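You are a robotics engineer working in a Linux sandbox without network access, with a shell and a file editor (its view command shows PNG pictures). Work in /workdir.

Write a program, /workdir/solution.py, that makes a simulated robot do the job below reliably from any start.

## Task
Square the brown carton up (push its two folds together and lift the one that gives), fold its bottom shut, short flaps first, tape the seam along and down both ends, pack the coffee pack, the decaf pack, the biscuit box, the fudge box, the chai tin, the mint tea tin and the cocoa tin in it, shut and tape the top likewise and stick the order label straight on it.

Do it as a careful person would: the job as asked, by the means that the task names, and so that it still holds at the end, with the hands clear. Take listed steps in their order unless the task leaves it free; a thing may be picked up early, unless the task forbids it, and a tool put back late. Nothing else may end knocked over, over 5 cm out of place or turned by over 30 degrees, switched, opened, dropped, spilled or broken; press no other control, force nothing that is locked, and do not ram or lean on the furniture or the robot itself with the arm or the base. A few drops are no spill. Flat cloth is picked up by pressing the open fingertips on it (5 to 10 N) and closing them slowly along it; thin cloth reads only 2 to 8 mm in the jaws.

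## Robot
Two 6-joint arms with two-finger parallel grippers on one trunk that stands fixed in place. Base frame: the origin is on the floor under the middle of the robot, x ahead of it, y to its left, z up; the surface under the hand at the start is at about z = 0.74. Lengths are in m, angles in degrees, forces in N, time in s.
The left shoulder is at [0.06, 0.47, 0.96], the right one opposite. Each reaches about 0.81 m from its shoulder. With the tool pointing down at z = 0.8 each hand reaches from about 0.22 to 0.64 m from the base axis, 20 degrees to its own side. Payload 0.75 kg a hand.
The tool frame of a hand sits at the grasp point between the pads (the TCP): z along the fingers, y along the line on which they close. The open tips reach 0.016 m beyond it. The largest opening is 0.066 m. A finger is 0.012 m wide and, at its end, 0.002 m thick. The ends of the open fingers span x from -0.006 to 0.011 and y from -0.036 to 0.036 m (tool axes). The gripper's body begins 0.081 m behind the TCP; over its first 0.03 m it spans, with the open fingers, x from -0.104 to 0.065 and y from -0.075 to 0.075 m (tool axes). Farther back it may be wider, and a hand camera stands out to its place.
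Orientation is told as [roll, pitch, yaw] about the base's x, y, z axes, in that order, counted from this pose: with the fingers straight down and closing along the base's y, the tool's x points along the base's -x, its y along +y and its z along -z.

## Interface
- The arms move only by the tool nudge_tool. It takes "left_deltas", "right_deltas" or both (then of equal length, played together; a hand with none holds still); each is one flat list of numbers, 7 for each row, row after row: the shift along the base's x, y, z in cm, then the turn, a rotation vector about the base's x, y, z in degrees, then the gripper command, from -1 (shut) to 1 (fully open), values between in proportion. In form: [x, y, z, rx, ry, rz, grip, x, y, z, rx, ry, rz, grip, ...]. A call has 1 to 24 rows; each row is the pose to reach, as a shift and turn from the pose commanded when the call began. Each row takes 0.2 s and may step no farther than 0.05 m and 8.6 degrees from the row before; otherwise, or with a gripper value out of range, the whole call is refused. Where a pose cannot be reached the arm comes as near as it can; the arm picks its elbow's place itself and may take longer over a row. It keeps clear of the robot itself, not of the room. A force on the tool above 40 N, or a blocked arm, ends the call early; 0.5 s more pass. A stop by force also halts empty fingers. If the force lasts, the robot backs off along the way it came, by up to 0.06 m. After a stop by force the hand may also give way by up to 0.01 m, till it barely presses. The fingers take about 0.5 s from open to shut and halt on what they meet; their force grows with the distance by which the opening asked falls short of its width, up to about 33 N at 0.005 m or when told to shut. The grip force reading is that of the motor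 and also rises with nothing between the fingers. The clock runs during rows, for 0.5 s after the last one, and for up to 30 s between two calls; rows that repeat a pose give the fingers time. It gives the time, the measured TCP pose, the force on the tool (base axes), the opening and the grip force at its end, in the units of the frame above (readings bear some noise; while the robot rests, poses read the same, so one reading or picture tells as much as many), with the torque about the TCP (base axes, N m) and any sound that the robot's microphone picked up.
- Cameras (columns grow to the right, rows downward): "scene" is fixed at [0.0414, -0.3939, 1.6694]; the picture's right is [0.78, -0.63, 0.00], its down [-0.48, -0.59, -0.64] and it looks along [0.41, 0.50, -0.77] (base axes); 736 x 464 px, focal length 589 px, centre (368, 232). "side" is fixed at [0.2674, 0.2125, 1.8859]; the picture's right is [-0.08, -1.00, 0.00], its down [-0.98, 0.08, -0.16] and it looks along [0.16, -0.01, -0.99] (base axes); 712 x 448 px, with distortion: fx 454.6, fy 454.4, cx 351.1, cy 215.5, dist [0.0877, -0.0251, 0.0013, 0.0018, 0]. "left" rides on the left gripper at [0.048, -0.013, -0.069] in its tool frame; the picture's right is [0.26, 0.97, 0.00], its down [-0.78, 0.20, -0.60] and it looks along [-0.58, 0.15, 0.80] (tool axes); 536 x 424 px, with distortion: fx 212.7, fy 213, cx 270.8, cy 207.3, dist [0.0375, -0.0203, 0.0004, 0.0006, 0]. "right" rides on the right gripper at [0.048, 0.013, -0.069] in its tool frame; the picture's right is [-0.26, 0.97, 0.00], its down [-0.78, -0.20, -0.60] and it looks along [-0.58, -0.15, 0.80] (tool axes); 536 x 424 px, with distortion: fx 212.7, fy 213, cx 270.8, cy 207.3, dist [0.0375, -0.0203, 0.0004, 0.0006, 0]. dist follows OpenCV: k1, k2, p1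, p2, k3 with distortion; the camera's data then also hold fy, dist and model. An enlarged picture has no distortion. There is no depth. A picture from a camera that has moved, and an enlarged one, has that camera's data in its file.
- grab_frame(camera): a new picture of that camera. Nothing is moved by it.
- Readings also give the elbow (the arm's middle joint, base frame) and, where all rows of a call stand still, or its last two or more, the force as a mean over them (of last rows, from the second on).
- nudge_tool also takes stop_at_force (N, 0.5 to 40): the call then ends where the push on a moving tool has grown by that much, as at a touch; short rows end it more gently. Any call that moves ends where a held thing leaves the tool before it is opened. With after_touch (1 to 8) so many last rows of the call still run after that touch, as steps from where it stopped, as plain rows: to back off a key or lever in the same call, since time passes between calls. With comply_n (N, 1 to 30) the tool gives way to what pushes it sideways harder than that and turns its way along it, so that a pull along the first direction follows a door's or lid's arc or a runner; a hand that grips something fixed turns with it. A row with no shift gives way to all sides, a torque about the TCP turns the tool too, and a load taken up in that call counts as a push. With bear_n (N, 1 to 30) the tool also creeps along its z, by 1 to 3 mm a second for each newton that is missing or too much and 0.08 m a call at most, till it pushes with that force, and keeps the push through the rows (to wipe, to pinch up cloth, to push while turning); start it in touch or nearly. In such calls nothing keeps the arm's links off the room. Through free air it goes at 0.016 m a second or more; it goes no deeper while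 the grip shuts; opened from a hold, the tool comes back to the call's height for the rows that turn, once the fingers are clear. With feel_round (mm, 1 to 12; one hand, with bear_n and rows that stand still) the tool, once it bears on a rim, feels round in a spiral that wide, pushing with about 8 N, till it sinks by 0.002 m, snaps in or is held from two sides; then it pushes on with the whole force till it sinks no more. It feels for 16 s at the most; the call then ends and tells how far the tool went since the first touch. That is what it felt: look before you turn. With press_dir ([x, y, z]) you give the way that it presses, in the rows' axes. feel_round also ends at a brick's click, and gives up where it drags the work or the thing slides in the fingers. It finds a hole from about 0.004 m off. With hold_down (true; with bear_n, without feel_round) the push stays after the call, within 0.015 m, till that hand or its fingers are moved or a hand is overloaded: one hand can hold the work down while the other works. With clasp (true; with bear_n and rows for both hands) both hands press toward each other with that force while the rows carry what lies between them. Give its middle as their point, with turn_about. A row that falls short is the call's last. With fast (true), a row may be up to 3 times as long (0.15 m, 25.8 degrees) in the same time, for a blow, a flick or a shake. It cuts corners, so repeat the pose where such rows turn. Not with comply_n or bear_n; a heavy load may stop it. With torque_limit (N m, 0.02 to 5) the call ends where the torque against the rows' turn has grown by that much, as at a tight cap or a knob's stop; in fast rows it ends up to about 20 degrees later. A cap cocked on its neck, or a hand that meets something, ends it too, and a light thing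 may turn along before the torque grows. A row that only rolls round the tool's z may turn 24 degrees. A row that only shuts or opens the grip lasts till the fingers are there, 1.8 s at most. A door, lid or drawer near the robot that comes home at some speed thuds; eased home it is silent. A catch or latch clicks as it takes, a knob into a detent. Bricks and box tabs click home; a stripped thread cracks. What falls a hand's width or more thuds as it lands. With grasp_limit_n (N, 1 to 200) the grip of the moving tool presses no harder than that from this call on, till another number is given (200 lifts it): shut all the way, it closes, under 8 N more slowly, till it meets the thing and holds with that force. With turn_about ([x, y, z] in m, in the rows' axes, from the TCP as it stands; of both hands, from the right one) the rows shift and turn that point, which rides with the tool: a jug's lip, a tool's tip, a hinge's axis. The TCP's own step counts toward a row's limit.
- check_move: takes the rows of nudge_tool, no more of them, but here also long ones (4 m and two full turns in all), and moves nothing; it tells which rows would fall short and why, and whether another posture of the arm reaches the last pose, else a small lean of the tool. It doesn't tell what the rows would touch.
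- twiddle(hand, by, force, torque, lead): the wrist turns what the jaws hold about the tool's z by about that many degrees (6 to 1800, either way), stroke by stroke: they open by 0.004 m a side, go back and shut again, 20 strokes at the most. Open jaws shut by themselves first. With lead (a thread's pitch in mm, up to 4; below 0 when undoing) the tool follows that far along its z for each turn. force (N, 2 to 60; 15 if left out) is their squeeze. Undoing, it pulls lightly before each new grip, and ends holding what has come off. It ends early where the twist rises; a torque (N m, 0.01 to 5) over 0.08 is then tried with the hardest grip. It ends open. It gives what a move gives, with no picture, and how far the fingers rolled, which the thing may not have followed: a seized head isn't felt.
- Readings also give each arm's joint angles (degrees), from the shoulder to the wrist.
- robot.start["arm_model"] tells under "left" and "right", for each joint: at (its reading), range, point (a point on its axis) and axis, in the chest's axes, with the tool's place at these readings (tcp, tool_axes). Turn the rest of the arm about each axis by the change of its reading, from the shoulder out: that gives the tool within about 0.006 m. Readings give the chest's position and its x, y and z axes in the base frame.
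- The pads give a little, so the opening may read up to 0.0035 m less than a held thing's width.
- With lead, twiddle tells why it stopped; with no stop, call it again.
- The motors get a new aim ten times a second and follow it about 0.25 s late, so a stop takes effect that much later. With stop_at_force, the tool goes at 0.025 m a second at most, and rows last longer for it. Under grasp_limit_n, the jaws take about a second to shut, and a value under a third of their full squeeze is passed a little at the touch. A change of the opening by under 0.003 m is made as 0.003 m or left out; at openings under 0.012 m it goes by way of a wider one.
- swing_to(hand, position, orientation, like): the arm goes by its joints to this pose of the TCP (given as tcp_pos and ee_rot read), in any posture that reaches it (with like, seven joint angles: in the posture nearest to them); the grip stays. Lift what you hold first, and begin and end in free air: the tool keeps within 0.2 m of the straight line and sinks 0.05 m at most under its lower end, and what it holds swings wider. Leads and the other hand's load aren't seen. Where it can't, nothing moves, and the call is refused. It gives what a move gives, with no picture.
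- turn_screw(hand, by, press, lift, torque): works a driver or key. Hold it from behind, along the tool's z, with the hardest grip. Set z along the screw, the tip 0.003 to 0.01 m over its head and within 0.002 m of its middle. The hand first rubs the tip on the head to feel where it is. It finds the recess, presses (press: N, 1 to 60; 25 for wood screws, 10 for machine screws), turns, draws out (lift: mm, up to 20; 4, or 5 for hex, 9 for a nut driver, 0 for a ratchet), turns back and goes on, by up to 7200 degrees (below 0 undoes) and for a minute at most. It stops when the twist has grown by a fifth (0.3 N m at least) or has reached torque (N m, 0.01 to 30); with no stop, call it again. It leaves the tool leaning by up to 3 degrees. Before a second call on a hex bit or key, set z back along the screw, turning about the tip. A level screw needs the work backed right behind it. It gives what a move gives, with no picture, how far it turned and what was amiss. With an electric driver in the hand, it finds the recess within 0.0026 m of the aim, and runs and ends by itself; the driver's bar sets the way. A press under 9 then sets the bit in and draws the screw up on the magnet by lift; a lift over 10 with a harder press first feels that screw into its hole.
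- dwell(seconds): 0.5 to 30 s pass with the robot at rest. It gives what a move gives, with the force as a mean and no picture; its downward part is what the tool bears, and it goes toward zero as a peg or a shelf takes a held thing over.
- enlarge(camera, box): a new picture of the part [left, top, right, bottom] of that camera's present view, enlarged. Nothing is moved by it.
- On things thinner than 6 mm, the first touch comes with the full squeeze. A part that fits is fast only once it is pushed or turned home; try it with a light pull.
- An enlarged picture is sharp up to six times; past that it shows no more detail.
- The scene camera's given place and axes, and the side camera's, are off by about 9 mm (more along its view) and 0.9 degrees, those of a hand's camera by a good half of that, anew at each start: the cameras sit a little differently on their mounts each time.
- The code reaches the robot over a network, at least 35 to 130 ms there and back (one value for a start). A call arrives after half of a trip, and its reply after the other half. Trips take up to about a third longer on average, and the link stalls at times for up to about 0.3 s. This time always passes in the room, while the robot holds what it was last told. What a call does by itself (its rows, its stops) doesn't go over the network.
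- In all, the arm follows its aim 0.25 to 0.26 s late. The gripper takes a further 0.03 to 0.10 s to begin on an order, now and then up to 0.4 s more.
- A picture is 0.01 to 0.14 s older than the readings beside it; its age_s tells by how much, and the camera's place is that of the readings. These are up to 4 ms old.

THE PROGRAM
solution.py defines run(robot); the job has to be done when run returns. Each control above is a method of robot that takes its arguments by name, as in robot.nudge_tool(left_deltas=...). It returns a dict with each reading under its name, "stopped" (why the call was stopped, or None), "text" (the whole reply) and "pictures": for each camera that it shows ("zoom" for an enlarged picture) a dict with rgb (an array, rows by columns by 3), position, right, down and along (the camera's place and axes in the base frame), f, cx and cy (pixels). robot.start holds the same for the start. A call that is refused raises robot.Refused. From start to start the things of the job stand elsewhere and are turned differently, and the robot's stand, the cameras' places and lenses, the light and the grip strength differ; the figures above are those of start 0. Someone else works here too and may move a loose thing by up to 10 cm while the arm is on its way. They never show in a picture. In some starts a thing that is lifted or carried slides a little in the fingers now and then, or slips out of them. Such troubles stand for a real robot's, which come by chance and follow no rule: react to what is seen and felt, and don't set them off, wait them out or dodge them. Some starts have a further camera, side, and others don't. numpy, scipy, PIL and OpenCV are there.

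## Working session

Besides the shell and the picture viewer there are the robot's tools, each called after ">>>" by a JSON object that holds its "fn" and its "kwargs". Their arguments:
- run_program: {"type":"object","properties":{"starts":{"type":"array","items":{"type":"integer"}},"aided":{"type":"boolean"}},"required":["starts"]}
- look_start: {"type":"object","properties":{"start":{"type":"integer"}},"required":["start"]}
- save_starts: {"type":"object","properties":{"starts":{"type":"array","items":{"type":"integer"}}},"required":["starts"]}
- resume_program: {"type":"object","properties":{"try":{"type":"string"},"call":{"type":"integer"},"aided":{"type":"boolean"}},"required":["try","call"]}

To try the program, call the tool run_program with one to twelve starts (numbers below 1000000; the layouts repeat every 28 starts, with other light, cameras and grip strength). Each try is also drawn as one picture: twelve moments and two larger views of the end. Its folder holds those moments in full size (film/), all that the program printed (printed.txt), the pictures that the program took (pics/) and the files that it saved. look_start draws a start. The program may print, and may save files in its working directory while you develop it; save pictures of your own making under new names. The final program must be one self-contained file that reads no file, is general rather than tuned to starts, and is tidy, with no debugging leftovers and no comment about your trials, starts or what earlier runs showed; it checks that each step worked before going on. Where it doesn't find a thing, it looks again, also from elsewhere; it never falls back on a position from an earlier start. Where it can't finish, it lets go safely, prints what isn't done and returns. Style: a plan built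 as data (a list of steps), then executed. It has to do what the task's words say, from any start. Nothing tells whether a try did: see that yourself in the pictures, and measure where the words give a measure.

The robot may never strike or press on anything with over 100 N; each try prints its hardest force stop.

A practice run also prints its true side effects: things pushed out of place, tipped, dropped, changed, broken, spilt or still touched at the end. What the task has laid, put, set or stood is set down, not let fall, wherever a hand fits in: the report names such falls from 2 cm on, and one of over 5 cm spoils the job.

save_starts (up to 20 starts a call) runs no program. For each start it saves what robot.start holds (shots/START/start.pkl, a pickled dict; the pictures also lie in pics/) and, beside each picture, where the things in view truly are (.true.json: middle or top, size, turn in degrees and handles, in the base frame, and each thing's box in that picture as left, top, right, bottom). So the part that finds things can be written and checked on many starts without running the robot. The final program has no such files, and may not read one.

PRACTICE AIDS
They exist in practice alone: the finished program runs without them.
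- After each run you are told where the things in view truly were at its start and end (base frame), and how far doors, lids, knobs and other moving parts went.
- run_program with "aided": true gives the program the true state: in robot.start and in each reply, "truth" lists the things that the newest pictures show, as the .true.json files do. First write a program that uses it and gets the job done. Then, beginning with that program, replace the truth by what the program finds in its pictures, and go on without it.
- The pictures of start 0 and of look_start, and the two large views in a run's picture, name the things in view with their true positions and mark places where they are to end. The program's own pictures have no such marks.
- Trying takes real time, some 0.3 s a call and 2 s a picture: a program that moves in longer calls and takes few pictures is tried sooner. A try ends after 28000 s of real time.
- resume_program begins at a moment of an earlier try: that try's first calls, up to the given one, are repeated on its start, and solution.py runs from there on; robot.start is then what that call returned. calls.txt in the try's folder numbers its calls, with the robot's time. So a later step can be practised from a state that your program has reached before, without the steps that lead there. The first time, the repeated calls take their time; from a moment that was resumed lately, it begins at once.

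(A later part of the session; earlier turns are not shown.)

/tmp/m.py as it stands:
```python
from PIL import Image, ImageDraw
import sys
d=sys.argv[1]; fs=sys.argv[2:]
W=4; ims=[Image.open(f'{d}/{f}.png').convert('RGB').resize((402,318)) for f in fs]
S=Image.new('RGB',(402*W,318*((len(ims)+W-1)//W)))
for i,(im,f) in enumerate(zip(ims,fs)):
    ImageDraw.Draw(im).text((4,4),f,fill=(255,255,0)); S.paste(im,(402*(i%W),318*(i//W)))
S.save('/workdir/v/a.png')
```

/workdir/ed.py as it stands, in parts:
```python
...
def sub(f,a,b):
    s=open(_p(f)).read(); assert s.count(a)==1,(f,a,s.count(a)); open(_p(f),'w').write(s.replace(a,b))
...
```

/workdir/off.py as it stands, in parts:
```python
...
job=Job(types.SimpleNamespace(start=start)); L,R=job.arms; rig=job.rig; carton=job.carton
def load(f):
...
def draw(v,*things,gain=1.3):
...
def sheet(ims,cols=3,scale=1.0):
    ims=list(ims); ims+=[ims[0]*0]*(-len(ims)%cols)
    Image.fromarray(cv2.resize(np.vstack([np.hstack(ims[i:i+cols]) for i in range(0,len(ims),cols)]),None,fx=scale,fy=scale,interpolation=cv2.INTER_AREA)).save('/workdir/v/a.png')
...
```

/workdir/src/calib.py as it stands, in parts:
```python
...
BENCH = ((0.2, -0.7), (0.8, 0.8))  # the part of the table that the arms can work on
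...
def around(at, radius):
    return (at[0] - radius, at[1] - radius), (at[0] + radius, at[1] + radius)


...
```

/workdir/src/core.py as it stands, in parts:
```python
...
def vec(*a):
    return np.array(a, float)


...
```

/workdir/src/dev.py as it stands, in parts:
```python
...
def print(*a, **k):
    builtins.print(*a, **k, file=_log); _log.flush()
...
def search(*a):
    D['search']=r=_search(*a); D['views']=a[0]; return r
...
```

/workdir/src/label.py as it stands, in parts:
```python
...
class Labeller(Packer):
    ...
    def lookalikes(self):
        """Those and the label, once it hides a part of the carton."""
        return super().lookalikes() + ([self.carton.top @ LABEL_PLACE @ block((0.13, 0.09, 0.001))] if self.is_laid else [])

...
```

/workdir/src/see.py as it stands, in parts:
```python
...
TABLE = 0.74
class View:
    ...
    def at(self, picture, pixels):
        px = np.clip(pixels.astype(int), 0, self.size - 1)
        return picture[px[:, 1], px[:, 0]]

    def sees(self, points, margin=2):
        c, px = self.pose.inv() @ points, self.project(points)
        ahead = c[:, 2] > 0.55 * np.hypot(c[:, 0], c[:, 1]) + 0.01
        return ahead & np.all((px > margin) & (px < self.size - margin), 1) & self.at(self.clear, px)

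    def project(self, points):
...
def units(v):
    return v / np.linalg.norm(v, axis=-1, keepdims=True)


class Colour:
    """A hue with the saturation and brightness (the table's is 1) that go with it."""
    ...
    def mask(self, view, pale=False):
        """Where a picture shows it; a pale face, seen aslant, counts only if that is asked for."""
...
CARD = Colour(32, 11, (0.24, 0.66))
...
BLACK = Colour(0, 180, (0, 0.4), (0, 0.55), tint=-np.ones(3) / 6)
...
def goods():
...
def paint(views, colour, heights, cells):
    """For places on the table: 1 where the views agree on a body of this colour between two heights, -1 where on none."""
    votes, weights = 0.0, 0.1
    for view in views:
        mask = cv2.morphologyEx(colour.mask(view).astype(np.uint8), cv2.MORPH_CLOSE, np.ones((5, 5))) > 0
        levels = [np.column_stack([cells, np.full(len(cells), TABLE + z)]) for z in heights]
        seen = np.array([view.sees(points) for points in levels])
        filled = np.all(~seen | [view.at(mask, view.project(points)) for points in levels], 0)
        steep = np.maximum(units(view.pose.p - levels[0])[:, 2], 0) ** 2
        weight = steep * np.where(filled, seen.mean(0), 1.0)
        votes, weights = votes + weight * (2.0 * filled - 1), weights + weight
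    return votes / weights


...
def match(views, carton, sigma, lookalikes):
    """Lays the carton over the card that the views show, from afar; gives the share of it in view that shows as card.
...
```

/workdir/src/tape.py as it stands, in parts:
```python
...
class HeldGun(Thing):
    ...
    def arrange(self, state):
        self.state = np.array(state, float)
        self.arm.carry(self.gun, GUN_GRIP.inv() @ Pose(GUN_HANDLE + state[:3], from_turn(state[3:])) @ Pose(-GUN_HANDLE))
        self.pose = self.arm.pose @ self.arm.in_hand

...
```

```bash
cd /workdir; ls runs/210_start116 | head -50; ls runs/210_start116/pics | head -60; cat runs/210_start116/log.txt | head -60
```

```text
calls.txt
film
film.png
log.txt
pics
printed.txt
s0078.png
s0193.png
s0307.png
s0421.png
s0535.png
solution.py
v0078_fail.pkl
v0091_watch.pkl
v0193_fail.pkl
v0207_watch.pkl
v0307_fail.pkl
v0320_watch.pkl
v0421_fail.pkl
v0434_watch.pkl
v0535_fail.pkl
000_left.json
000_left.png
000_right.json
000_right.png
000_scene.json
000_scene.png
000_side.json
000_side.png
002_left.json
002_left.png
003_right.json
003_right.png
006_left.json
006_left.png
007_right.json
007_right.png
009_left.json
009_left.png
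010_right.json
010_right.png
013_left.json
013_left.png
014_right.json
014_right.png
016_left.json
016_left.png
017_right.json
017_right.png
020_left.json
020_left.png
021_right.json
021_right.png
023_left.json
023_left.png
024_right.json
024_right.png
027_left.json
027_left.png
028_right.json
028_right.png
031_left.json
031_left.png
033_left.json
033_left.png
035_left.json
035_left.png
038_left.json
038_left.png
040_right.json
040_right.png
043_right.json
043_right.png
045_right.json
045_right.png
047_right.json
047_right.png
048_scene.json
048_scene.png
049_zoom.json
049_zoom.png
STEP 0.0 survey  t=0.0
   pick_out True q0.94 orde(7,0,-90)
   pick_out False q0.94 coff none
   pick_out False q0.94 coff none
   FAILED t=78.3 | l p(491,437,1084) e(2,-1,-3) r0.9 F(-4,0,-1) o66.0 | r p(510,-436,1087) e(-2,1,-6) r0.6 F(-8,-1,-3) o66.0
    est (403,-170,747) y0 sh2 U(0,0,0,0) | err(3,0,-1) 0.2 up(10,0,0) phi2 
find the things: the coffee pack isn't found
   watch t=92 m0.97 q0.96 n4 est (404,-171,744) y1 sh-0 U(0,0,0,0) | err(4,-1,-3) 0.7 up(10,0,0) phi2 
   recovered t=92
STEP 0.1 check false t=91.8
STEP 0.0 survey  t=91.8
   pick_out False q0.89 coff none
   pick_out False q0.89 coff none
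   FAILED t=193.6 | l p(490,436,1084) e(1,-1,-3) r1.0 F(-3,0,-1) o66.0 | r p(513,-436,1089) e(1,2,-4) r0.4 F(-9,-1,-4) o66.0
    est (402,-170,747) y0 sh2 U(0,0,0,0) | err(2,0,-1) 0.2 up(10,0,0) phi2 
find the things: the coffee pack isn't found
   watch t=207 m0.97 q0.95 n4 est (403,-171,744) y1 sh-0 U(0,0,0,0) | err(3,-1,-3) 0.7 up(10,0,0) phi2 
   recovered t=207
STEP 0.1 check false t=207.1
STEP 0.0 survey  t=207.1
   pick_out False q0.89 coff none
   pick_out False q0.89 coff none
   FAILED t=307.9 | l p(491,436,1082) e(2,-2,-4) r0.8 F(-3,1,-1) o66.0 | r p(513,-438,1091) e(1,0,-3) r0.4 F(-8,-2,-4) o66.0
    est (402,-170,747) y0 sh2 U(0,0,0,0) | err(2,0,-1) 0.2 up(10,0,0) phi2 
find the things: the coffee pack isn't found
   watch t=321 m0.96 q0.98 n4 est (403,-171,746) y1 sh2 U(0,0,0,0) | err(3,-1,-1) 0.5 up(10,0,0) phi2 
   recovered t=321
STEP 0.1 check false t=320.6
STEP 0.0 survey  t=320.6
   pick_out False q0.89 coff none
   pick_out False q0.89 coff none
   FAILED t=421.5 | l p(488,434,1082) e(0,-4,-5) r0.5 F(-4,1,-2) o66.0 | r p(511,-436,1092) e(-1,1,-1) r0.5 F(-8,0,-3) o66.0
    est (403,-171,747) y0 sh2 U(0,0,0,0) | err(3,-1,-1) 0.2 up(10,0,0) phi2 
find the things: the coffee pack isn't found
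   watch t=435 m0.97 q0.98 n4 est (403,-171,746) y1 sh2 U(0,0,0,0) | err(3,-1,-1) 0.5 up(10,0,0) phi2 
   recovered t=435
STEP 0.1 check false t=434.8
STEP 0.0 survey  t=434.8
   pick_out False q0.89 coff none
   pick_out False q0.89 coff none
   FAILED t=535.8 | l p(488,438,1085) e(-1,1,-2) r0.7 F(-4,0,-1) o66.0 | r p(511,-437,1089) e(-1,0,-4) r0.4 F(-9,0,-4) o66.0
    est (402,-171,747) y0 sh2 U(0,0,0,0) | err(2,0,-1) 0.2 up(10,0,0) phi2 
find the things: the coffee pack isn't found
NOT DONE find the things
```

```bash
cd /workdir; ./py /tmp/m.py runs/210_start116/pics 000_scene 002_left 009_left 013_left 016_left 020_left 023_left 027_left 031_left 033_left 035_left 038_left; cat src/calib.py
```

```text
# ---------------------------------------------------------------- calibration

BENCH = ((0.2, -0.7), (0.8, 0.8))  # the part of the table that the arms can work on
FINGERTIPS = np.array([[0.0085, -0.0328, 0.016], [0.0085, 0.0328, 0.016]])
ARM_SIGMA = np.r_[np.full(6, 3.0), np.full(3, 0.005), np.full(3, 0.4)]


def around(at, radius):
    return (at[0] - radius, at[1] - radius), (at[0] + radius, at[1] + radius)


def study_hand(arm, views):
    """Learns a hand camera's colour balance and where it sees the open fingers."""
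    arm.grey = np.median(np.vstack([view.grey() for view in views]), 0)
    bright = np.sort([view.rgb.max(2) for view in views], 0)[-2] / arm.grey.mean()
    dark = cv2.resize(np.float32(bright), None, fx=4, fy=4, interpolation=cv2.INTER_CUBIC) < 0.65
    outlines = sorted(cv2.findContours(np.uint8(dark), cv2.RETR_EXTERNAL, cv2.CHAIN_APPROX_NONE)[0], key=len)[-2:]
    outlines = sorted(((c[:, 0] + 0.5) / 4 for c in outlines), key=lambda c: c[:, 0].mean())
    arm.tips = views[0].sights([c[np.argmax(c @ vec(0.55 * inward + 0.25 * arm.side, -1))] for c, inward in zip(outlines, (1, -1))])
    arm.clear = cv2.dilate(np.uint8(cv2.GaussianBlur(bright, (3, 3), 0) < 0.55), np.ones((3, 3))) == 0
    for view in views:
        view.balance(arm.grey)
        view.clear = arm.clear


def tip_misses(view):
    seen = (view.arm.lens @ view.in_hand).inv() @ FINGERTIPS
    return view.K[0, 0] * (seen[:, :2] / seen[:, 2:] - view.arm.tips[:, :2] / view.arm.tips[:, 2:]).ravel()


def adjust(arms, views, things, misses, soft, tips=0.7):
    """Fits both arms' joint offsets, their cameras' seats and the things' places to what was seen."""
    own = [next(view for view in views if view.arm is arm) for arm in arms]

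    def all_misses(x):
        for arm, numbers in zip(arms, x[:24].reshape(2, 12)):
            arm.offsets, arm.lens = numbers[:6], Pose(numbers[6:9], from_turn(numbers[9:]))
        for view in views:
            view.place()
        for thing, place in zip(things, x[24:].reshape(-1, 3)):
            thing.arrange(place)
        return np.concatenate([misses()] + [tip_misses(view) * soft / tips for view in own] * 4)

    x = np.concatenate([np.r_[arm.offsets, arm.lens.p, turn_of(arm.lens.R)] for arm in arms] + [thing.state for thing in things])
    sigma = np.r_[ARM_SIGMA, ARM_SIGMA, np.tile([0.05, 0.05, 10], len(things))]
    solve(all_misses, x, sigma, soft, likely=np.r_[np.zeros(24), x[24:]])


def keep_clear_of(things):
    """Circles on the table that the things fill."""
    return [(thing.pose @ vec(*foot), max(size[:2]) / 2 + 0.06) for thing in things for _, size, foot in thing.blocks]


def spot(views, thing, avoid):
    """Where most single views find a thing, with each view's own finding; nothing if none does."""
    finds = [(view, *search([view], thing, BENCH, avoid, 0.008)) for view in views]
    finds = [find for find in finds if find[2] > 0.45]
    if not finds:
        return []
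    near = lambda find: [other for other in finds if norm(other[1][:2] - find[1][:2]) < 0.08]
    finds = near(max(finds, key=lambda find: sum(fit - 0.4 for _, _, fit in near(find)) + find[2]))
    thing.arrange(max(finds, key=lambda find: find[2])[1])
    return finds


def calibrate(arms, views, gun, carton, items):
    """Finds the things and the arms' errors together; a thing that isn't found is left without a pose."""
    sightings = {gun: spot(views, gun, [])}
    taken = keep_clear_of([gun] if gun.pose else [])
    sightings.update({thing: spot(views, thing, taken) for thing in [carton] + items if thing.blocks[0][0] is not BLACK})
    middle = lambda thing: vec(0, 0, thing.blocks[0][2][2] + thing.blocks[0][1][2] / 2)
    marks = [(view, thing, view.project(vec(*place[:2], TABLE) + middle(thing))[0])
             for thing, finds in sightings.items() for view, place, _ in finds]
    things = [thing for thing, finds in sightings.items() if finds]
    for soft in (10, 3):
        adjust(arms, views, things, lambda: np.concatenate([v.project(t.pose @ middle(t))[0] - px for v, t, px in marks]), soft)
    for thing in things:
        thing.arrange(search(views, thing, around(thing.state, 0.04))[0])
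    for reach, soft in ((9, 3.0), (5, 1.2), (3, 0.6)):
        traces = [(view, thing, trace(view, thing, reach)[0]) for view in views for thing in things]
        traces = [t for t in traces if len(t[2]) > 2]
        adjust(arms, views, things, lambda: np.concatenate([off_edge(*t) for t in traces]), soft)
    for thing in things:
        if refine(views, thing) < 0.5:
            thing.state = thing.pose = None
```

View /workdir/v/a.png

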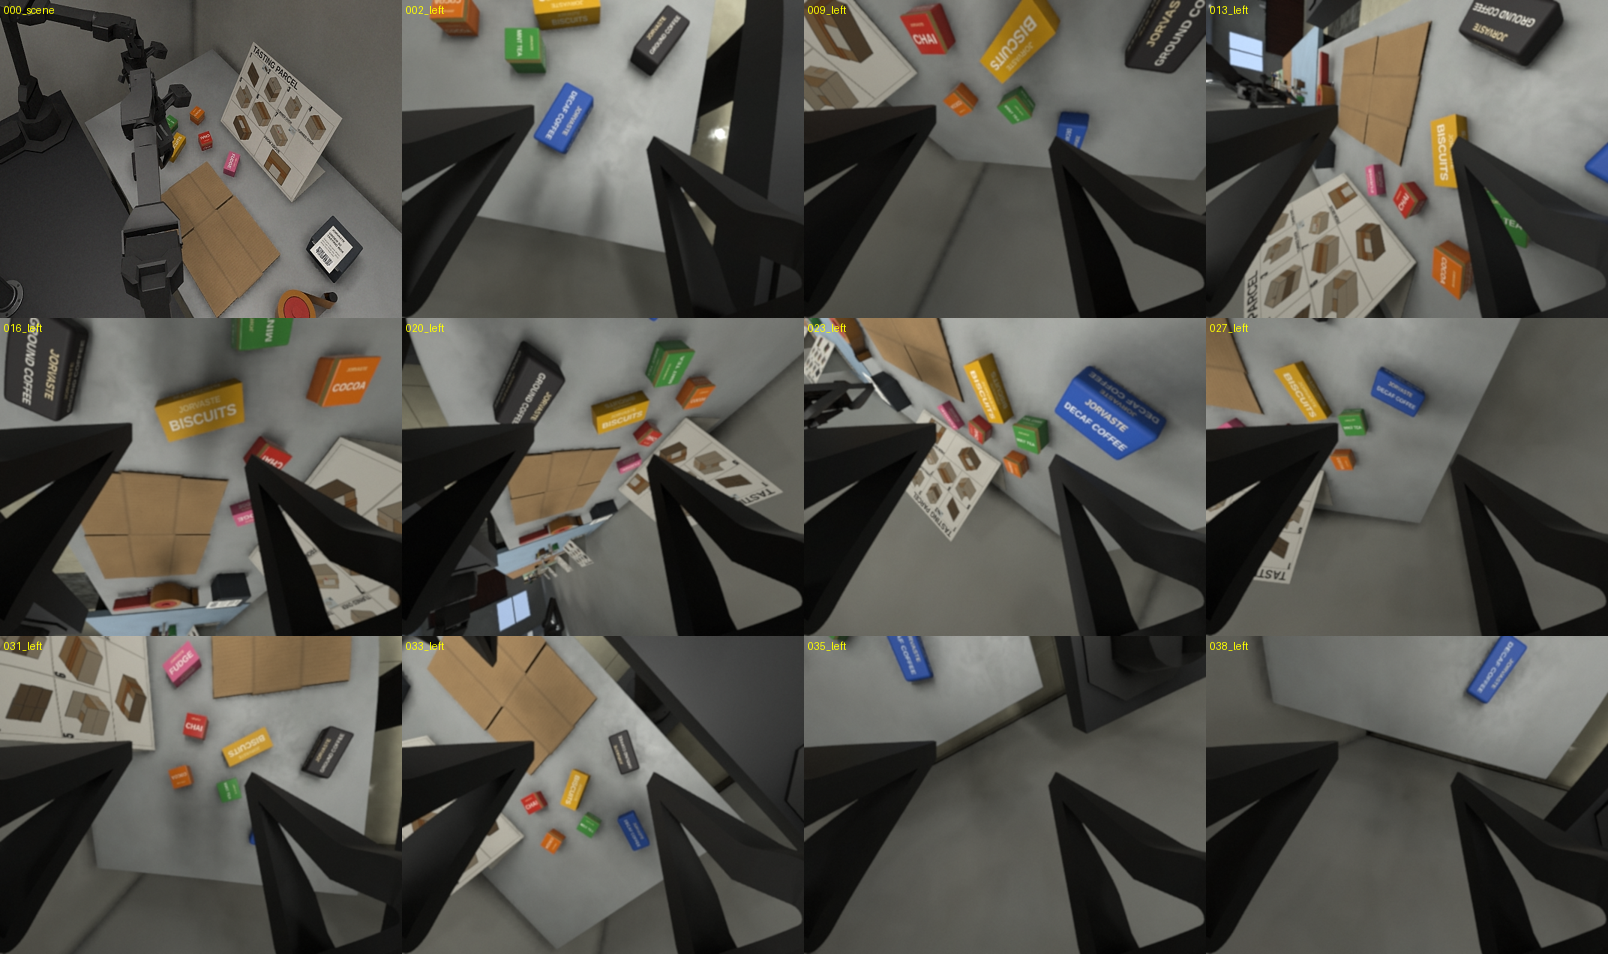

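```bash
cd /workdir; sed -n 36,86p src/dev.py; cat > /tmp/a.py <<'E'
from off import *
V,d=load('runs/210_start116/v0078_fail.pkl')
print(len(V), d.keys())
t=job.goods['coffee pack']
print(search(V,t,BENCH)), print(search(V,t,around((0.304,0.172),0.05)))
ims=[]
t.arrange([0.304,0.172,-114])
for v in V:
    print(v.arm.name, search([v],t,around((0.304,0.172),0.05)), v.hsv[...,2][tuple(np.int32(np.clip(v.project(t.pose@(Z*0.034))[0][::-1],0,400)))])
    im=draw(v,t); im[BLACK.mask(v)]//=2; im[BLACK.mask(v),2]+=100; ims.append(im)
sheet(ims,4,0.75)
E
./py /tmp/a.py
```

```text
        for e,sg in (('bottom',-1),('top',1)):
            m['front %s flap'%e]=(-0.085*u+vec(0,-0.00175,0.051*sg),-sg*X); m['back %s flap'%e]=(0.085*u+vec(0,0.00175,0.051*sg),sg*X)
            m['right %s flap'%e]=(-0.12*X-0.00175*n+0.047*sg*Z,sg*u); m['left %s flap'%e]=(0.12*X+0.00175*n+0.047*sg*Z,-sg*u)
        m['right wall']=(-0.12*X-0.085*u,-Z); m['back wall']=(-0.12*X+0.085*u,-Z); m['left wall']=(0.12*X+0.085*u,-Z)
        return m
    def res(x):
        P=Pose(x[:3],from_turn(x[3:6])); m=model(x[6])
        return np.concatenate([np.r_[P@m[k][0]-t['pivot'],0.05*(P.R@m[k][1]-t['axis'])] for k,t in T.items()]+[[(x[6]-p)*0.01 for p in phi],[(x[6]-90)*1e-5]])
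    best=None
    for r in ([70,70,70],[0,0,0],[170,0,0],[0,170,0],[0,0,170],[120,120,0]):
        b=least_squares(res,np.r_[0.45,0,0.85,r,90]); best=b if best is None or b.cost<best.cost else best
        if best.cost<1e-5: break
    x=best.x
    return Pose(x[:3],from_turn(x[3:6])),x[6],{k.replace(' bottom flap','B').replace(' top flap','T'):round(t['now']) for k,t in T.items() if 'flap' in k}
def box_line(T=None):
    c=D['job'].carton; b=true_box(T); s='est %s y%.0f sh%.0f U%s'%(ints(1000*c.pose.p),c.state[2],c.state[3],ints(c.state[8:]))
    if b:
        B,phi,fl=b; hd=lambda P: math.degrees(math.atan2(P.R[1,0],P.R[0,0]))
        s+=' | err%s %.1f up%s phi%.0f '%(ints(1000*(c.pose.p-B.p)),wrap(hd(c.pose)-hd(B),180),ints(10*B.R[:,2]),phi)+' '.join(sorted('%s%s=%d'%(k[0],k[-1],v) for k,v in fl.items() if abs(v)>2))
    return s
def thing_line(t):
    tr=next((v for k,v in D.get('all',{}).items() if k.endswith(t.name)),None)
    if t.pose is None: return t.name[:4]+' none'
    return '%s%s'%(t.name[:4],ints([*(1000*(t.state[:2]-tr['centre'][:2])),wrap(t.state[2]-tr['yaw'],t.period)])+('T%d'%tr['tilt'] if tr.get('tilt',0)>3 else '') if tr else '?')
def keep(views, tag):
    D['n'] += 1
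    job=D['job']
    pickle.dump(dict(views=[dict(jpg=cv2.imencode('.png',v.rgb)[1],pose=(v.pose.p,v.pose.R),K=v.K,dist=v.dist,arm=v.arm.name,grey=v.arm.grey,clear=np.packbits(v.clear),tool=(v.arm.pose.p,v.arm.pose.R)) for v in views],
        carton=(job.carton.state,job.carton.lying),things={t.name:t.state for t in job.things},truth=D.get('all'),fresh=D['truth']),open('v%04d_%s.pkl'%(now(),tag),'wb'))
def wrapm(cls, name, after=None, before=None):
    if not hasattr(cls,name): return
    f=getattr(cls,name)
    def g(self,*a,**k):
        if before: before(self,*a,**k)
        r=f(self,*a,**k)
        if after: after(self,r,*a,**k)
        return r
    g.__name__=name; setattr(cls,name,g)
_refine,_match=refine,match
def refine(views,thing,*a,**k):
    r=_refine(views,thing,*a,**k); D['q']=r; D['views']=views; return r
def match(views,thing,*a,**k):
    before=thing.state; r=_match(views,thing,*a,**k); D['m']=r; D['views']=views; D['moved']=thing.state-before; return r
_look=Rig.look
def _look2(self,arm):
    v=_look(self,arm); D.setdefault('recent',[]).append(D['truth']); return v
Rig.look=_look2
def merged(n):
    T={}
    for t in D['recent'][-n:]: T.update(t)
    return T
8 dict_keys(['views', 'carton', 'things', 'truth', 'fresh'])
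(array([ 0.668 , -0.428 , -2.0478]), 0.5600062012672424)
(array([ 0.306 ,  0.17  , 68.3139]), 0.30748626589775085)
left (array([ 0.306 ,  0.17  , 68.3139]), 0.31668761372566223) 1.085319
left (array([ 0.302 ,  0.17  , 68.3139]), 0.18129031360149384) 0.9639302
left (array([  0.254,   0.122, -90.   ]), 0.0) 1.0081017
left (array([  0.338 ,   0.218 , -72.4096]), 0.10069525986909866) 1.3434129
right (array([  0.254,   0.122, -90.   ]), 0.0) 1.176025
right (array([ 0.306 ,  0.166 , 68.3139]), 0.39860719442367554) 0.5509752
right (array([  0.254,   0.122, -90.   ]), 0.0) 1.2581437
right (array([  0.254,   0.122, -90.   ]), 0.0) 1.0571189
```

View /workdir/v/a.png

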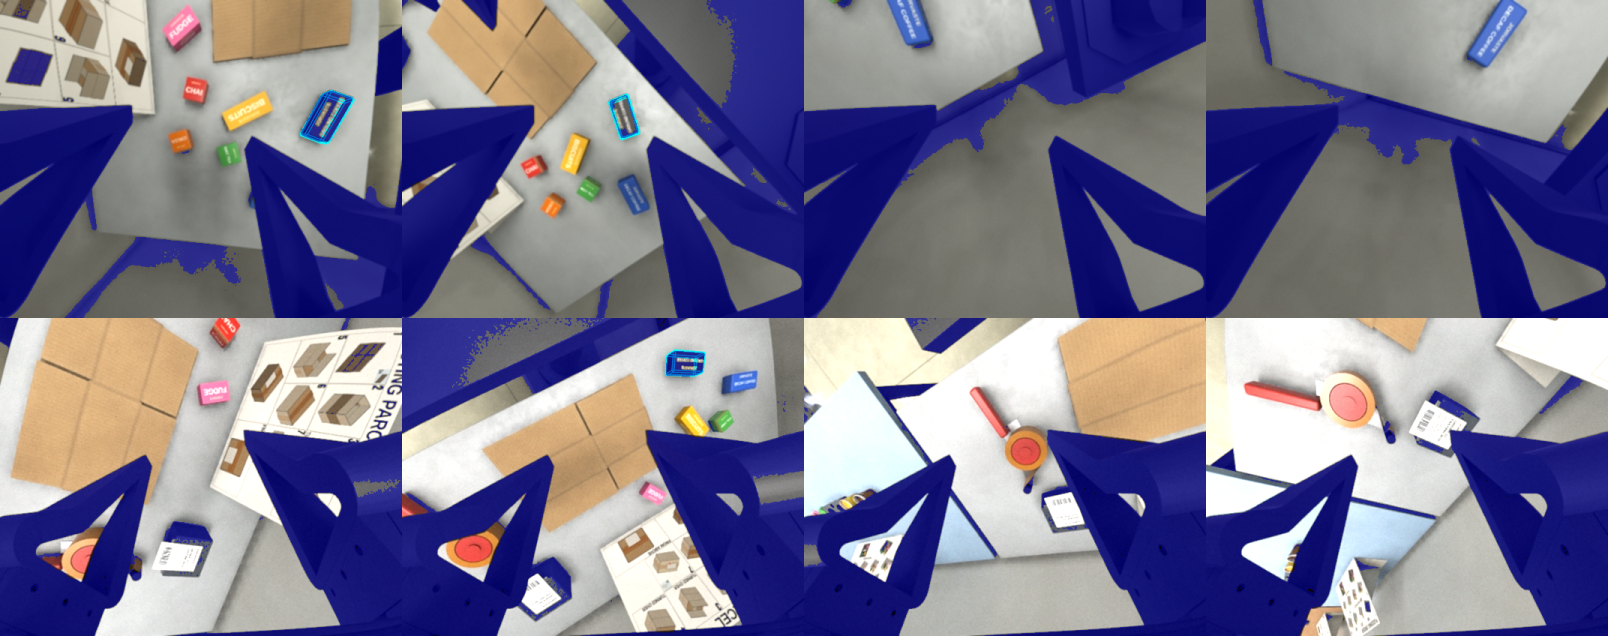

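```bash
cd /workdir; ls *.py; ls runs | wc -l; ls runs/*/v*_confirm.pkl | wc -l; ls runs/*/v*_watch.pkl | wc -l;  ls runs/*/v*_pick.pkl | wc -l; nproc; cat runs/210_start116/pics/002_left.json | head -c 900; echo; head -c 1200 runs/210_start116/calls.txt; df -h /workdir | tail -1
```

```text
calib1.py
dry.py
ed.py
extra.py
lay.py
mont.py
off.py
opts_full.py
peek.py
solution.py
t1.py
t10.py
t11.py
t12.py
t13.py
t14.py
t15.py
t16.py
t17.py
t18.py
t19.py
t2.py
t20.py
t21.py
t22.py
t23.py
t24.py
t25.py
t26.py
t27.py
t28.py
t3.py
t30.py
t31.py
t4.py
t5.py
t6.py
t7.py
t8.py
t9.py
tools.py
u1.py
u10.py
u11.py
u12.py
u13.py
u14.py
u15.py
u16.py
u17.py
u18.py
u2.py
u3.py
u4.py
u5.py
u6.py
u7.py
u8.py
u9.py
uv.py
332
3325
1744
405
2
{"position": [0.3649, 0.3951, 0.9968], "right": [-0.9599, -0.2602, 0.1043], "down": [-0.2653, 0.9635, -0.0375], "along": [-0.0907, -0.0638, -0.9938], "f": 212.7, "cx": 270.8, "cy": 207.3, "fy": 213.0, "dist": [0.0375, -0.0203, 0.0004, 0.0006, 0], "model": "radial", "age_s": 0.017}
1 3.7 s nudge_tool
2 3.8 s grab_frame
3 3.9 s grab_frame
4 7.2 s nudge_tool
5 7.3 s grab_frame
6 7.5 s grab_frame
7 10.8 s nudge_tool
8 10.9 s grab_frame
9 11.1 s grab_frame
10 15.6 s nudge_tool
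11 15.7 s grab_frame
12 15.8 s grab_frame
13 19.7 s nudge_tool
14 19.8 s grab_frame
15 20.0 s grab_frame
16 24.1 s nudge_tool
17 24.2 s grab_frame
18 24.3 s grab_frame
19 28.1 s nudge_tool
20 28.2 s grab_frame
21 28.3 s grab_frame
22 31.0 s nudge_tool
23 31.2 s grab_frame
24 31.3 s grab_frame
25 60.6 s nudge_tool
26 60.7 s grab_frame
27 62.8 s nudge_tool
28 62.9 s grab_frame
29 65.4 s nudge_tool
30 65.5 s grab_frame
31 67.6 s nudge_tool
32 67.8 s grab_frame
33 71.3 s nudge_tool
34 71.5 s grab_frame
35 73.7 s nudge_tool
36 73.9 s grab_frame
37 76.1 s nudge_tool
38 76.2 s grab_frame
39 78.3 s nudge_tool
40 78.5 s grab_frame
41 78.9 s grab_frame
42 79.1 s enlarge
43 81.0 s nudge_tool
44 82.4 s nudge_tool
45 83.8 s nudge_tool
46 85.2 s nudge_tool
47 88.8 s nudge_tool
48 88.9 s grab_frame
49 89.0 s grab_frame
50 91.8 s nudge_tool
51 91.9 s grab_frame
52 92.1 s grab_frame
53 96.3 s nudge_tool
54 96.4 s grab_frame
55 96.5 s grab_frame
56 99.9 s nudge_tool
57 100.0 s grab_frame
58 100.1 s grab_fram/dev/vda        252G   17G   65G  21% /
```

```bash
cd /workdir; cat > /tmp/a.py <<'E'
from off import *
import random
def mk(variant):
    def paint(views, colour, heights, cells):
        votes, weights = 0.0, 0.1
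        for view in views:
            mask = variant(view,colour)
            levels = [np.column_stack([cells, np.full(len(cells), TABLE + z)]) for z in heights]
            seen = np.array([view.sees(points) for points in levels])
            filled = np.all(~seen | [view.at(mask, view.project(points)) for points in levels], 0)
            steep = np.maximum(units(view.pose.p - levels[0])[:, 2], 0) ** 2
            weight = steep * np.where(filled, seen.mean(0), 1.0)
            votes, weights = votes + weight * (2.0 * filled - 1), weights + weight
        return votes / weights
    return paint
old=lambda view,colour: cv2.morphologyEx(colour.mask(view).astype(np.uint8), cv2.MORPH_CLOSE, np.ones((5, 5))) > 0
def fill(view,colour,k=5,m=None):
    mask=cv2.morphologyEx(np.uint8((colour.mask(view) if m is None else m)&view.clear), cv2.MORPH_CLOSE, np.ones((k, k)))
    return cv2.drawContours(mask,cv2.findContours(mask,cv2.RETR_EXTERNAL,cv2.CHAIN_APPROX_SIMPLE)[0],-1,1,-1)>0
def size(view): return 2*int(0.5*view.K[0,0]*0.016/(view.pose.p[2]-TABLE-0.03))+1
B2=Colour(0,180,(0,0.4),(0,0.65))
variants=dict(old=old,fill=fill,fillk=lambda v,c:fill(v,c,max(5,size(v))),fill65=lambda v,c:fill(v,B2,max(5,size(v))))
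import off
fs=sorted(glob.glob('runs/2*/v*_watch.pkl')+glob.glob('runs/19*/v*_watch.pkl')+glob.glob('runs/18*/v*_watch.pkl'))
seen=set(); use=['runs/210_start116/v0078_fail.pkl']
for f in fs:
    dd=os.path.dirname(f); n=dd.split('start')[-1]
    if n not in seen and int(os.path.basename(f)[1:5])<200: seen.add(n); use.append(f)
print(len(use))
t=job.goods['coffee pack']
for f in use:
    V,d=load(f); tr=next((v for k,v in (d['truth'] or {}).items() if k.endswith('coffee pack')),None)
    if not tr: continue
    p=vec(*tr['centre']); n=sum(v.sees(p[None]+0)[0] for v in V)
    if not n: continue
    avoid=[(o.pose@o.foot,o.size[1]/2+0.012) for o in job.things if o is not t and o.pose]+[(p,0.05)]
    s=''
    for k,fn in variants.items():
        off.paint=mk(fn); off.search.__globals__['paint']=off.paint
        s+=' %s %.2f/%.2f'%(k,search(V,t,around(p,0.012))[1],search(V,t,BENCH,avoid,0.008)[1])
    print(f[5:22],n,s,flush=True)
E
timeout 560 ./py /tmp/a.py
```

```text
56
210_start116/v007 3  old 0.31/0.38 fill 0.85/0.38 fillk 0.85/0.38 fill65 0.86/0.41
184_start18/v0118 3  old 0.34/0.33 fill 0.34/0.33 fillk 0.34/0.31 fill65 0.34/0.33
184_start42/v0078 2  old 0.82/0.28 fill 0.82/0.47 fillk 0.81/0.47 fill65 0.66/0.46
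184_start43/v0141 2  old 0.38/0.42 fill 0.58/0.42 fillk 0.58/0.42 fill65 0.58/0.44
184_start44/v0094 3  old 0.41/0.32 fill 0.42/0.44 fillk 0.42/0.45 fill65 0.43/0.43
184_start45/v0093 3  old 0.69/0.30 fill 0.69/0.30 fillk 0.68/0.27 fill65 0.62/0.36
184_start46/v0098 3  old 0.41/0.32 fill 0.40/0.32 fillk 0.40/0.31 fill65 0.40/0.52
187_start29/v0064 1  old 0.83/0.38 fill 0.83/0.39 fillk 0.83/0.39 fill65 0.81/0.50
187_start30/v0085 1  old 0.75/0.34 fill 0.74/0.34 fillk 0.81/0.35 fill65 0.82/0.44
187_start34/v0097 3  old 0.55/0.38 fill 0.56/0.38 fillk 0.56/0.38 fill65 0.56/0.48
187_start35/v0061 3  old 0.82/0.46 fill 0.81/0.46 fillk 0.82/0.44 fill65 0.85/0.55
187_start37/v0098 3  old 0.23/0.41 fill 0.26/0.41 fillk 0.26/0.41 fill65 0.27/0.44
187_start39/v0120 1  old 0.08/0.50 fill 0.08/0.50 fillk 0.08/0.50 fill65 0.12/0.50
188_start0/v0115_ 2  old 0.80/0.48 fill 0.79/0.48 fillk 0.79/0.48 fill65 0.78/0.55
188_start1/v0090_ 2  old 0.78/0.34 fill 0.78/0.34 fillk 0.78/0.34 fill65 0.71/0.43
188_start2/v0088_ 3  old 0.80/0.39 fill 0.87/0.39 fillk 0.87/0.39 fill65 0.87/0.46
188_start3/v0093_ 3  old 0.74/0.32 fill 0.86/0.32 fillk 0.86/0.32 fill65 0.80/0.40
194_start57/v0069 1  old 0.83/0.33 fill 0.82/0.30 fillk 0.82/0.39 fill65 0.85/0.36
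194_start58/v0095 2  old 0.77/0.34 fill 0.77/0.33 fillk 0.78/0.33 fill65 0.80/0.39
194_start59/v0140 1  old 0.02/0.23 fill 0.02/0.31 fillk 0.02/0.29 fill65 0.03/0.28
194_start63/v0067 3  old 0.83/0.45 fill 0.82/0.45 fillk 0.85/0.47 fill65 0.85/0.42
194_start65/v0109 2  old 0.18/0.39 fill 0.18/0.39 fillk 0.18/0.39 fill65 0.14/0.41
194_start70/v0104 2  old 0.46/0.40 fill 0.66/0.40 fillk 0.66/0.39 fill65 0.55/0.42
198_start21/v0102 2  old 0.50/0.43 fill 0.50/0.43 fillk 0.49/0.43 fill65 0.38/0.43
198_start47/v0104 1  old 0.15/0.39 fill 0.15/0.39 fillk 0.15/0.40 fill65 0.15/0.36
198_start48/v0116 4  old 0.39/0.27 fill 0.55/0.27 fillk 0.54/0.26 fill65 0.55/0.53
198_start49/v0125 2  old 0.37/0.35 fill 0.37/0.35 fillk 0.37/0.37 fill65 0.36/0.44
198_start50/v0098 3  old 0.31/0.42 fill 0.43/0.42 fillk 0.43/0.42 fill65 0.42/0.42
198_start51/v0101 2  old 0.30/0.37 fill 0.32/0.37 fillk 0.29/0.37 fill65 0.29/0.40
198_start60/v0171 2  old 0.40/0.42 fill 0.38/0.42 fillk 0.38/0.44 fill65 0.40/0.47
198_start77/v0103 2  old 0.39/0.39 fill 0.39/0.37 fillk 0.38/0.36 fill65 0.37/0.39
201_start105/v010 2  old 0.51/0.37 fill 0.51/0.37 fillk 0.51/0.37 fill65 0.40/0.40
201_start61/v0088 1  old 0.85/0.36 fill 0.85/0.46 fillk 0.85/0.46 fill65 0.78/0.54
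201_start62/v0107 2  old 0.52/0.40 fill 0.54/0.40 fillk 0.54/0.40 fill65 0.55/0.41
201_start64/v0095 1  old 0.55/0.35 fill 0.55/0.35 fillk 0.55/0.35 fill65 0.45/0.39
201_start66/v0100 3  old 0.45/0.43 fill 0.49/0.43 fillk 0.47/0.43 fill65 0.40/0.45
201_start76/v0120 3  old 0.40/0.26 fill 0.40/0.26 fillk 0.41/0.27 fill65 0.43/0.52
201_start79/v0106 2  old 0.13/0.39 fill 0.13/0.39 fillk 0.13/0.39 fill65 0.14/0.39
204_start17/v0104 2  old 0.83/0.42 fill 0.83/0.40 fillk 0.81/0.42 fill65 0.72/0.46
204_start25/v0092 3  old 0.43/0.45 fill 0.42/0.45 fillk 0.55/0.45 fill65 0.48/0.42
204_start26/v0146 1  old 0.83/0.38 fill 0.83/0.38 fillk 0.84/0.37 fill65 0.78/0.42
204_start5/v0073_ 3  old 0.75/0.29 fill 0.75/0.29 fillk 0.77/0.28 fill65 0.79/0.41
206_start24/v0123 2  old 0.63/0.51 fill 0.63/0.51 fillk 0.63/0.51 fill65 0.63/0.51
206_start7/v0072_ 3  old 0.83/0.43 fill 0.83/0.37 fillk 0.83/0.40 fill65 0.84/0.38
210_start112/v010 2  old 0.38/0.50 fill 0.44/0.50 fillk 0.45/0.50 fill65 0.46/0.48
210_start113/v009 1  old 0.74/0.37 fill 0.74/0.40 fillk 0.82/0.39 fill65 0.82/0.62
210_start114/v009 2  old 0.71/0.40 fill 0.79/0.40 fillk 0.79/0.34 fill65 0.80/0.36
210_start115/v015 1  old 0.03/0.24 fill 0.03/0.32 fillk 0.03/0.36 fill65 0.03/0.40
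210_start116/v009 3  old 0.64/0.26 fill 0.65/0.28 fillk 0.80/0.30 fill65 0.83/0.45
210_start117/v007 3  old 0.81/0.42 fill 0.81/0.42 fillk 0.81/0.42 fill65 0.78/0.45
210_start118/v011 2  old 0.53/0.40 fill 0.53/0.40 fillk 0.53/0.38 fill65 0.54/0.41
210_start120/v010 1  old 0.64/0.38 fill 0.64/0.39 fillk 0.64/0.40 fill65 0.62/0.41
210_start121/v010 2  old 0.16/0.40 fill 0.17/0.40 fillk 0.17/0.38 fill65 0.18/0.40
210_start122/v010 3  old 0.30/0.44 fill 0.44/0.43 fillk 0.44/0.43 fill65 0.45/0.50
210_start123/v013 1  old 0.25/0.42 fill 0.25/0.42 fillk 0.25/0.42 fill65 0.30/0.42
210_start124/v013 2  old 0.06/0.30 fill 0.06/0.28 fillk 0.06/0.26 fill65 0.05/0.34
```

```bash
cd /workdir; cat > /tmp/e.py <<'E'
from ed import *
sub('see', '''def paint(views, colour, heights, cells):''', '''def lettered(view, colour):
    """Where a picture shows a colour, or lettering on it."""
    metre = view.K[0, 0] / (view.pose.p[2] - TABLE)
    mask = cv2.morphologyEx(np.uint8(colour.mask(view) & view.clear), cv2.MORPH_CLOSE, np.ones((5, 5)))
    for outline in cv2.findContours(mask, cv2.RETR_LIST, cv2.CHAIN_APPROX_SIMPLE)[0]:
        if cv2.contourArea(outline) < 0.004 * metre ** 2:
            cv2.fillPoly(mask, [outline], 1)
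    return mask > 0


def paint(views, colour, heights, cells):''')
sub('see', '''        mask = cv2.morphologyEx(colour.mask(view).astype(np.uint8), cv2.MORPH_CLOSE, np.ones((5, 5))) > 0
        levels''', '''        mask = lettered(view, colour)
        levels''')
E
cat ed.py; ./py /tmp/e.py; cat > /tmp/a.py <<'E'
from off import *
import random,off
new=lettered
old=lambda view,colour: cv2.morphologyEx(colour.mask(view).astype(np.uint8), cv2.MORPH_CLOSE, np.ones((5, 5))) > 0
G=search.__globals__
random.seed(1)
rows={}
for tag,n in (('packed',220),('confirm',260)):
  fs=sorted(glob.glob('runs/2*/v*_%s.pkl'%tag)+glob.glob('runs/19*/v*_%s.pkl'%tag)); random.shuffle(fs)
  for f in fs[:n]:
    V,d=load(f)
    for t in job.goods.values():
        tr=next((v for k,v in (d['fresh'] or {}).items() if k.endswith(t.name)),None)
        if not tr or tr.get('tilt',0)>5 or tr['centre'][2]>0.77: continue
        p=vec(*tr['centre'])
        if not all(V[-1].sees(p+0.03*np.array([X,-X,Y,-Y]))): continue
        r=[]
        for fn in (old,new):
            G['lettered']=fn; r.append(search(V,t,around(p,0.008))[1])
        rows.setdefault((tag,t.name),[]).append(r)
        if r[1]<r[0]-0.05: print(f,t.name,np.round(r,2))
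for k,r in sorted(rows.items()):
    r=np.array(r); print(k,len(r),r.mean(0).round(2),(r<0.45).mean(0).round(2),(r[:,1]-r[:,0]).min().round(2),(r[:,1]-r[:,0]).max().round(2))
E
timeout 560 ./py /tmp/a.py
```

```text
def _p(f): return '/workdir/src/'+f+('' if f.endswith('.py') else '.py')
def sub(f,a,b):
    s=open(_p(f)).read(); assert s.count(a)==1,(f,a,s.count(a)); open(_p(f),'w').write(s.replace(a,b))
def cut(f,a,b,new):
    """replace from marker a up to marker b (None: the end)"""
    s=open(_p(f)).read(); i=s.index(a); j=s.index(b,i) if b else len(s); open(_p(f),'w').write(s[:i]+new+s[j:])
runs/206_start17/v0611_packed.pkl coffee pack [0.79 0.73]
runs/201_start66/v0465_packed.pkl coffee pack [0.64 0.58]
runs/194_start70/v0749_confirm.pkl coffee pack [0.36 0.28]
runs/206_start25/v0821_confirm.pkl coffee pack [0.28 0.23]
('confirm', 'biscuit box') 73 [0.16 0.21] [0.84 0.75] 0.0 0.31
('confirm', 'chai tin') 72 [0.25 0.26] [0.69 0.68] -0.01 0.15
('confirm', 'cocoa tin') 77 [0.35 0.37] [0.51 0.49] -0.0 0.15
('confirm', 'coffee pack') 69 [0.43 0.46] [0.38 0.35] -0.07 0.22
('confirm', 'decaf pack') 90 [0.28 0.32] [0.71 0.7 ] -0.0 0.24
('confirm', 'fudge box') 91 [0.33 0.36] [0.52 0.51] 0.0 0.28
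('confirm', 'mint tea tin') 92 [0.35 0.36] [0.53 0.53] -0.02 0.09
('packed', 'biscuit box') 162 [0.5  0.83] [0.26 0.  ] 0.0 0.52
('packed', 'chai tin') 147 [0.67 0.69] [0.05 0.05] -0.02 0.23
('packed', 'cocoa tin') 139 [0.63 0.68] [0.13 0.06] 0.0 0.51
('packed', 'coffee pack') 191 [0.6  0.62] [0.12 0.05] -0.06 0.29
('packed', 'decaf pack') 171 [0.68 0.81] [0.01 0.01] -0.0 0.33
('packed', 'fudge box') 97 [0.72 0.74] [0.01 0.01] 0.0 0.15
('packed', 'mint tea tin') 158 [0.66 0.67] [0.08 0.08] 0.0 0.34
```

```bash
cd /workdir; grep -n -A14 "STEP 17.0" runs/210_start112/log.txt | head -40 | cut -c1-220; ls runs/210_start112/v08*; cat > /tmp/b.py <<'E'
from off import *
ims=[]
for f in sorted(glob.glob('runs/210_start112/v08[3-9]*_confirm.pkl'))[:3]:
    V,d=load(f)
    for t in job.goods.values(): t.on_table=False
    print(f,carton.state.round(2)); k=carton.state
    for v in V:
        ims.append(draw(v,carton)); im=v.rgb.copy(); im[~CARD.mask(v)]//=4; ims.append(im)
    print(match(V,carton,np.r_[0.02,0.02,6,np.zeros(9)],job.lookalikes()),carton.state-k)
sheet(ims,3,0.9)
E
./py /tmp/b.py
```

```text
152:STEP 17.0 shift -18 t=836.8
153-   confirm False m0.76 (0,0,0) est (383,-47,793) y-66 sh88 U(75,38,77,1) | err(-6,-1,1) -0.1 up(0,0,10) phi88 fT=38 lT=88 rT=84
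154-   watch t=847 m0.94 q0.87 n4 est (384,-47,793) y-66 sh87 U(72,38,82,1) | err(-5,-1,1) -0.3 up(0,0,10) phi88 fT=38 lT=88 rT=84
155-   confirm False m0.76 (0,2,0) est (384,-47,793) y-66 sh87 U(72,38,82,1) | err(-5,-1,1) -0.3 up(0,0,10) phi88 fT=38 lT=88 rT=84
156-   watch t=856 m0.94 q0.87 n4 est (384,-47,793) y-66 sh87 U(70,38,85,1) | err(-5,-1,1) -0.3 up(0,0,10) phi88 fT=38 lT=88 rT=84
157-   confirm False m0.79 (0,2,0) est (384,-47,793) y-66 sh87 U(70,38,85,1) | err(-6,-1,1) -0.3 up(0,0,10) phi88 fT=38 lT=88 rT=84
158-   watch t=866 m0.94 q0.85 n4 est (383,-47,793) y-66 sh87 U(72,38,85,1) | err(-6,-1,1) -0.2 up(0,0,10) phi88 fT=38 lT=88 rT=84
159-   confirm False m0.76 (0,2,0) est (383,-47,793) y-66 sh87 U(72,38,85,1) | err(-6,-1,1) -0.2 up(0,0,10) phi88 fT=38 lT=88 rT=84
160-   watch t=876 m0.94 q0.88 n4 est (384,-47,793) y-66 sh87 U(72,38,85,1) | err(-5,-1,1) -0.3 up(0,0,10) phi88 fT=38 lT=88 rT=84
161-   confirm False m0.79 (0,2,0) est (384,-47,793) y-66 sh87 U(72,38,85,1) | err(-5,-1,1) -0.3 up(0,0,10) phi88 fT=38 lT=88 rT=84
162-   watch t=885 m0.94 q0.86 n4 est (384,-47,793) y-66 sh88 U(77,38,82,1) | err(-5,0,1) -0.2 up(0,0,10) phi88 fT=38 lT=88 rT=84
163-   FAILED t=885.3 | l p(313,210,1075) e(-4,3,2) r1.0 F(4,-2,1) o65.8 | r p(316,-303,1079) e(-2,-1,6) r0.4 F(5,0,2) o66.1
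164-    est (384,-47,793) y-66 sh88 U(77,38,82,1) | err(-5,0,1) -0.2 up(0,0,10) phi88 fT=38 lT=88 rT=84
165-shut and tape the top: the carton doesn't stay put
166-   watch t=897 m0.94 q0.89 n4 est (384,-47,793) y-66 sh87 U(73,38,81,1) | err(-5,-1,1) -0.3 up(0,0,10) phi88 fT=38 lT=88 rT=84
--
170:STEP 17.0 shift -18 t=902.5
171-   confirm False m0.78 (0,2,1) est (384,-47,793) y-66 sh88 U(78,38,79,1) | err(-5,-1,1) -0.1 up(0,0,10) phi88 fT=38 lT=88 rT=84
172-   watch t=913 m0.95 q0.90 n4 est (384,-47,793) y-66 sh87 U(76,38,83,1) | err(-5,-1,1) -0.3 up(0,0,10) phi88 fT=38 lT=88 rT=84
173-   confirm False m0.77 (0,2,0) est (384,-47,793) y-66 sh87 U(76,38,83,1) | err(-5,-1,1) -0.4 up(0,0,10) phi88 fT=38 lT=88 rT=84
174-   watch t=922 m0.94 q0.87 n4 est (383,-47,793) y-66 sh88 U(73,38,80,1) | err(-6,-1,1) -0.2 up(0,0,10) phi88 fT=38 lT=88 rT=84
175-   confirm False m0.78 (0,2,0) est (383,-47,793) y-66 sh88 U(73,38,80,1) | err(-6,-1,1) -0.2 up(0,0,10) phi88 fT=38 lT=88 rT=84
176-   watch t=932 m0.94 q0.87 n4 est (384,-47,793) y-66 sh87 U(72,38,79,1) | err(-5,-1,1) -0.3 up(0,0,10) phi88 fT=38 lT=88 rT=84
177-   confirm False m0.78 (0,2,0) est (384,-47,793) y-66 sh87 U(72,38,79,1) | err(-6,-1,1) -0.3 up(0,0,10) phi88 fT=38 lT=88 rT=84
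178-   watch t=941 m0.95 q0.86 n4 est (384,-47,793) y-66 sh88 U(73,38,80,1) | err(-5,-1,1) -0.2 up(0,0,10) phi88 fT=38 lT=88 rT=84
179-   confirm False m0.78 (0,2,1) est (384,-47,793) y-66 sh88 U(73,38,80,1) | err(-6,-1,1) -0.2 up(0,0,10) phi88 fT=38 lT=88 rT=84
180-   watch t=951 m0.94 q0.90 n4 est (384,-47,793) y-66 sh87 U(72,38,84,0) | err(-5,-1,1) -0.3 up(0,0,10) phi88 fT=38 lT=88 rT=84
181-   FAILED t=950.9 | l p(315,209,1078) e(-2,1,5) r1.0 F(5,-2,2) o65.8 | r p(316,-303,1079) e(-1,-2,6) r0.2 F(5,-1,2) o66.1
182-    est (384,-47,793) y-66 sh87 U(72,38,84,0) | err(-5,-1,1) -0.3 up(0,0,10) phi88 fT=38 lT=88 rT=84
183-shut and tape the top: the carton doesn't stay put
184-   watch t=963 m0.95 q0.86 n4 est (383,-47,793) y-66 sh88 U(73,38,82,1) | err(-6,0,1) -0.2 up(0,0,10) phi88 fT=38 lT=88 rT=84
--
188:STEP 17.0 shift -18 t=968.2
189-   confirm False m0.78 (0,0,0) est (384,-47,793) y-66 sh88 U(74,38,79,1) | err(-5,-1,1) -0.1 up(0,0,10) phi88 fT=38 lT=88 rT=84
190-   watch t=978 m0.94 q0.87 n4 est (384,-47,793) y-66 sh88 U(73,38,81,1) | err(-5,-1,1) -0.2 up(0,0,10) phi88 fT=38 lT=88 rT=84
191-   confirm False m0.79 (0,2,0) est (384,-47,793) y-66 sh88 U(73,38,81,1) | err(-6,-1,1) -0.2 up(0,0,10) phi88 fT=38 lT=88 rT=84
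192-   watch t=988 m0.95 q0.85 n4 est (384,-47,793) y-66 sh88 U(73,38,81,1) | err(-5,-1,1) -0.2 up(0,0,10) phi88 fT=38 lT=88 rT=84
193-   confirm False m0.79 (0,2,1) est (384,-47,793) y-66 sh88 U(73,38,81,1) | err(-6,-1,1) -0.2 up(0,0,10) phi88 fT=38 lT=88 rT=84
194-   watch t=998 m0.95 q0.87 n4 est (384,-47,793) y-66 sh87 U(73,38,79,1) | err(-5,0,1) -0.2 up(0,0,10) phi88 fT=38 lT=88 rT=84
195-   confirm False m0.77 (0,0,0) est (384,-47,793) y-66 sh87 U(73,38,79,1) | err(-6,0,1) -0.2 up(0,0,10) phi88 fT=38 lT=88 rT=84
runs/210_start112/v0805_watch.pkl
runs/210_start112/v0810_confirm.pkl
runs/210_start112/v0836_watch.pkl
runs/210_start112/v0841_confirm.pkl
runs/210_start112/v0846_watch.pkl
runs/210_start112/v0851_confirm.pkl
runs/210_start112/v0856_watch.pkl
runs/210_start112/v0861_confirm.pkl
runs/210_start112/v0866_watch.pkl
runs/210_start112/v0870_confirm.pkl
runs/210_start112/v0875_watch.pkl
runs/210_start112/v0880_confirm.pkl
runs/210_start112/v0885_fail.pkl
runs/210_start112/v0885_watch.pkl
runs/210_start112/v0896_watch.pkl
runs/210_start112/v0841_confirm.pkl [  0.38  -0.05 -65.81  88.47  90.    90.    90.    90.    75.46  37.91  76.64   1.16]
0.7610961031739133 [0. 0. 0. 0. 0. 0. 0. 0. 0. 0. 0. 0.]
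runs/210_start112/v0851_confirm.pkl [  0.38  -0.05 -66.03  87.24  90.    90.    90.    90.    71.83  38.08  82.     0.66]
0.7569326098320712 [0.     0.0024 0.     0.     0.     0.     0.     0.     0.     0.     0.     0.    ]
runs/210_start112/v0861_confirm.pkl [  0.38  -0.05 -66.05  86.84  90.    90.    90.    90.    70.31  38.01  85.09   0.62]
0.7915848195947127 [0.     0.0024 0.     0.     0.     0.     0.     0.     0.     0.     0.     0.    ]
```

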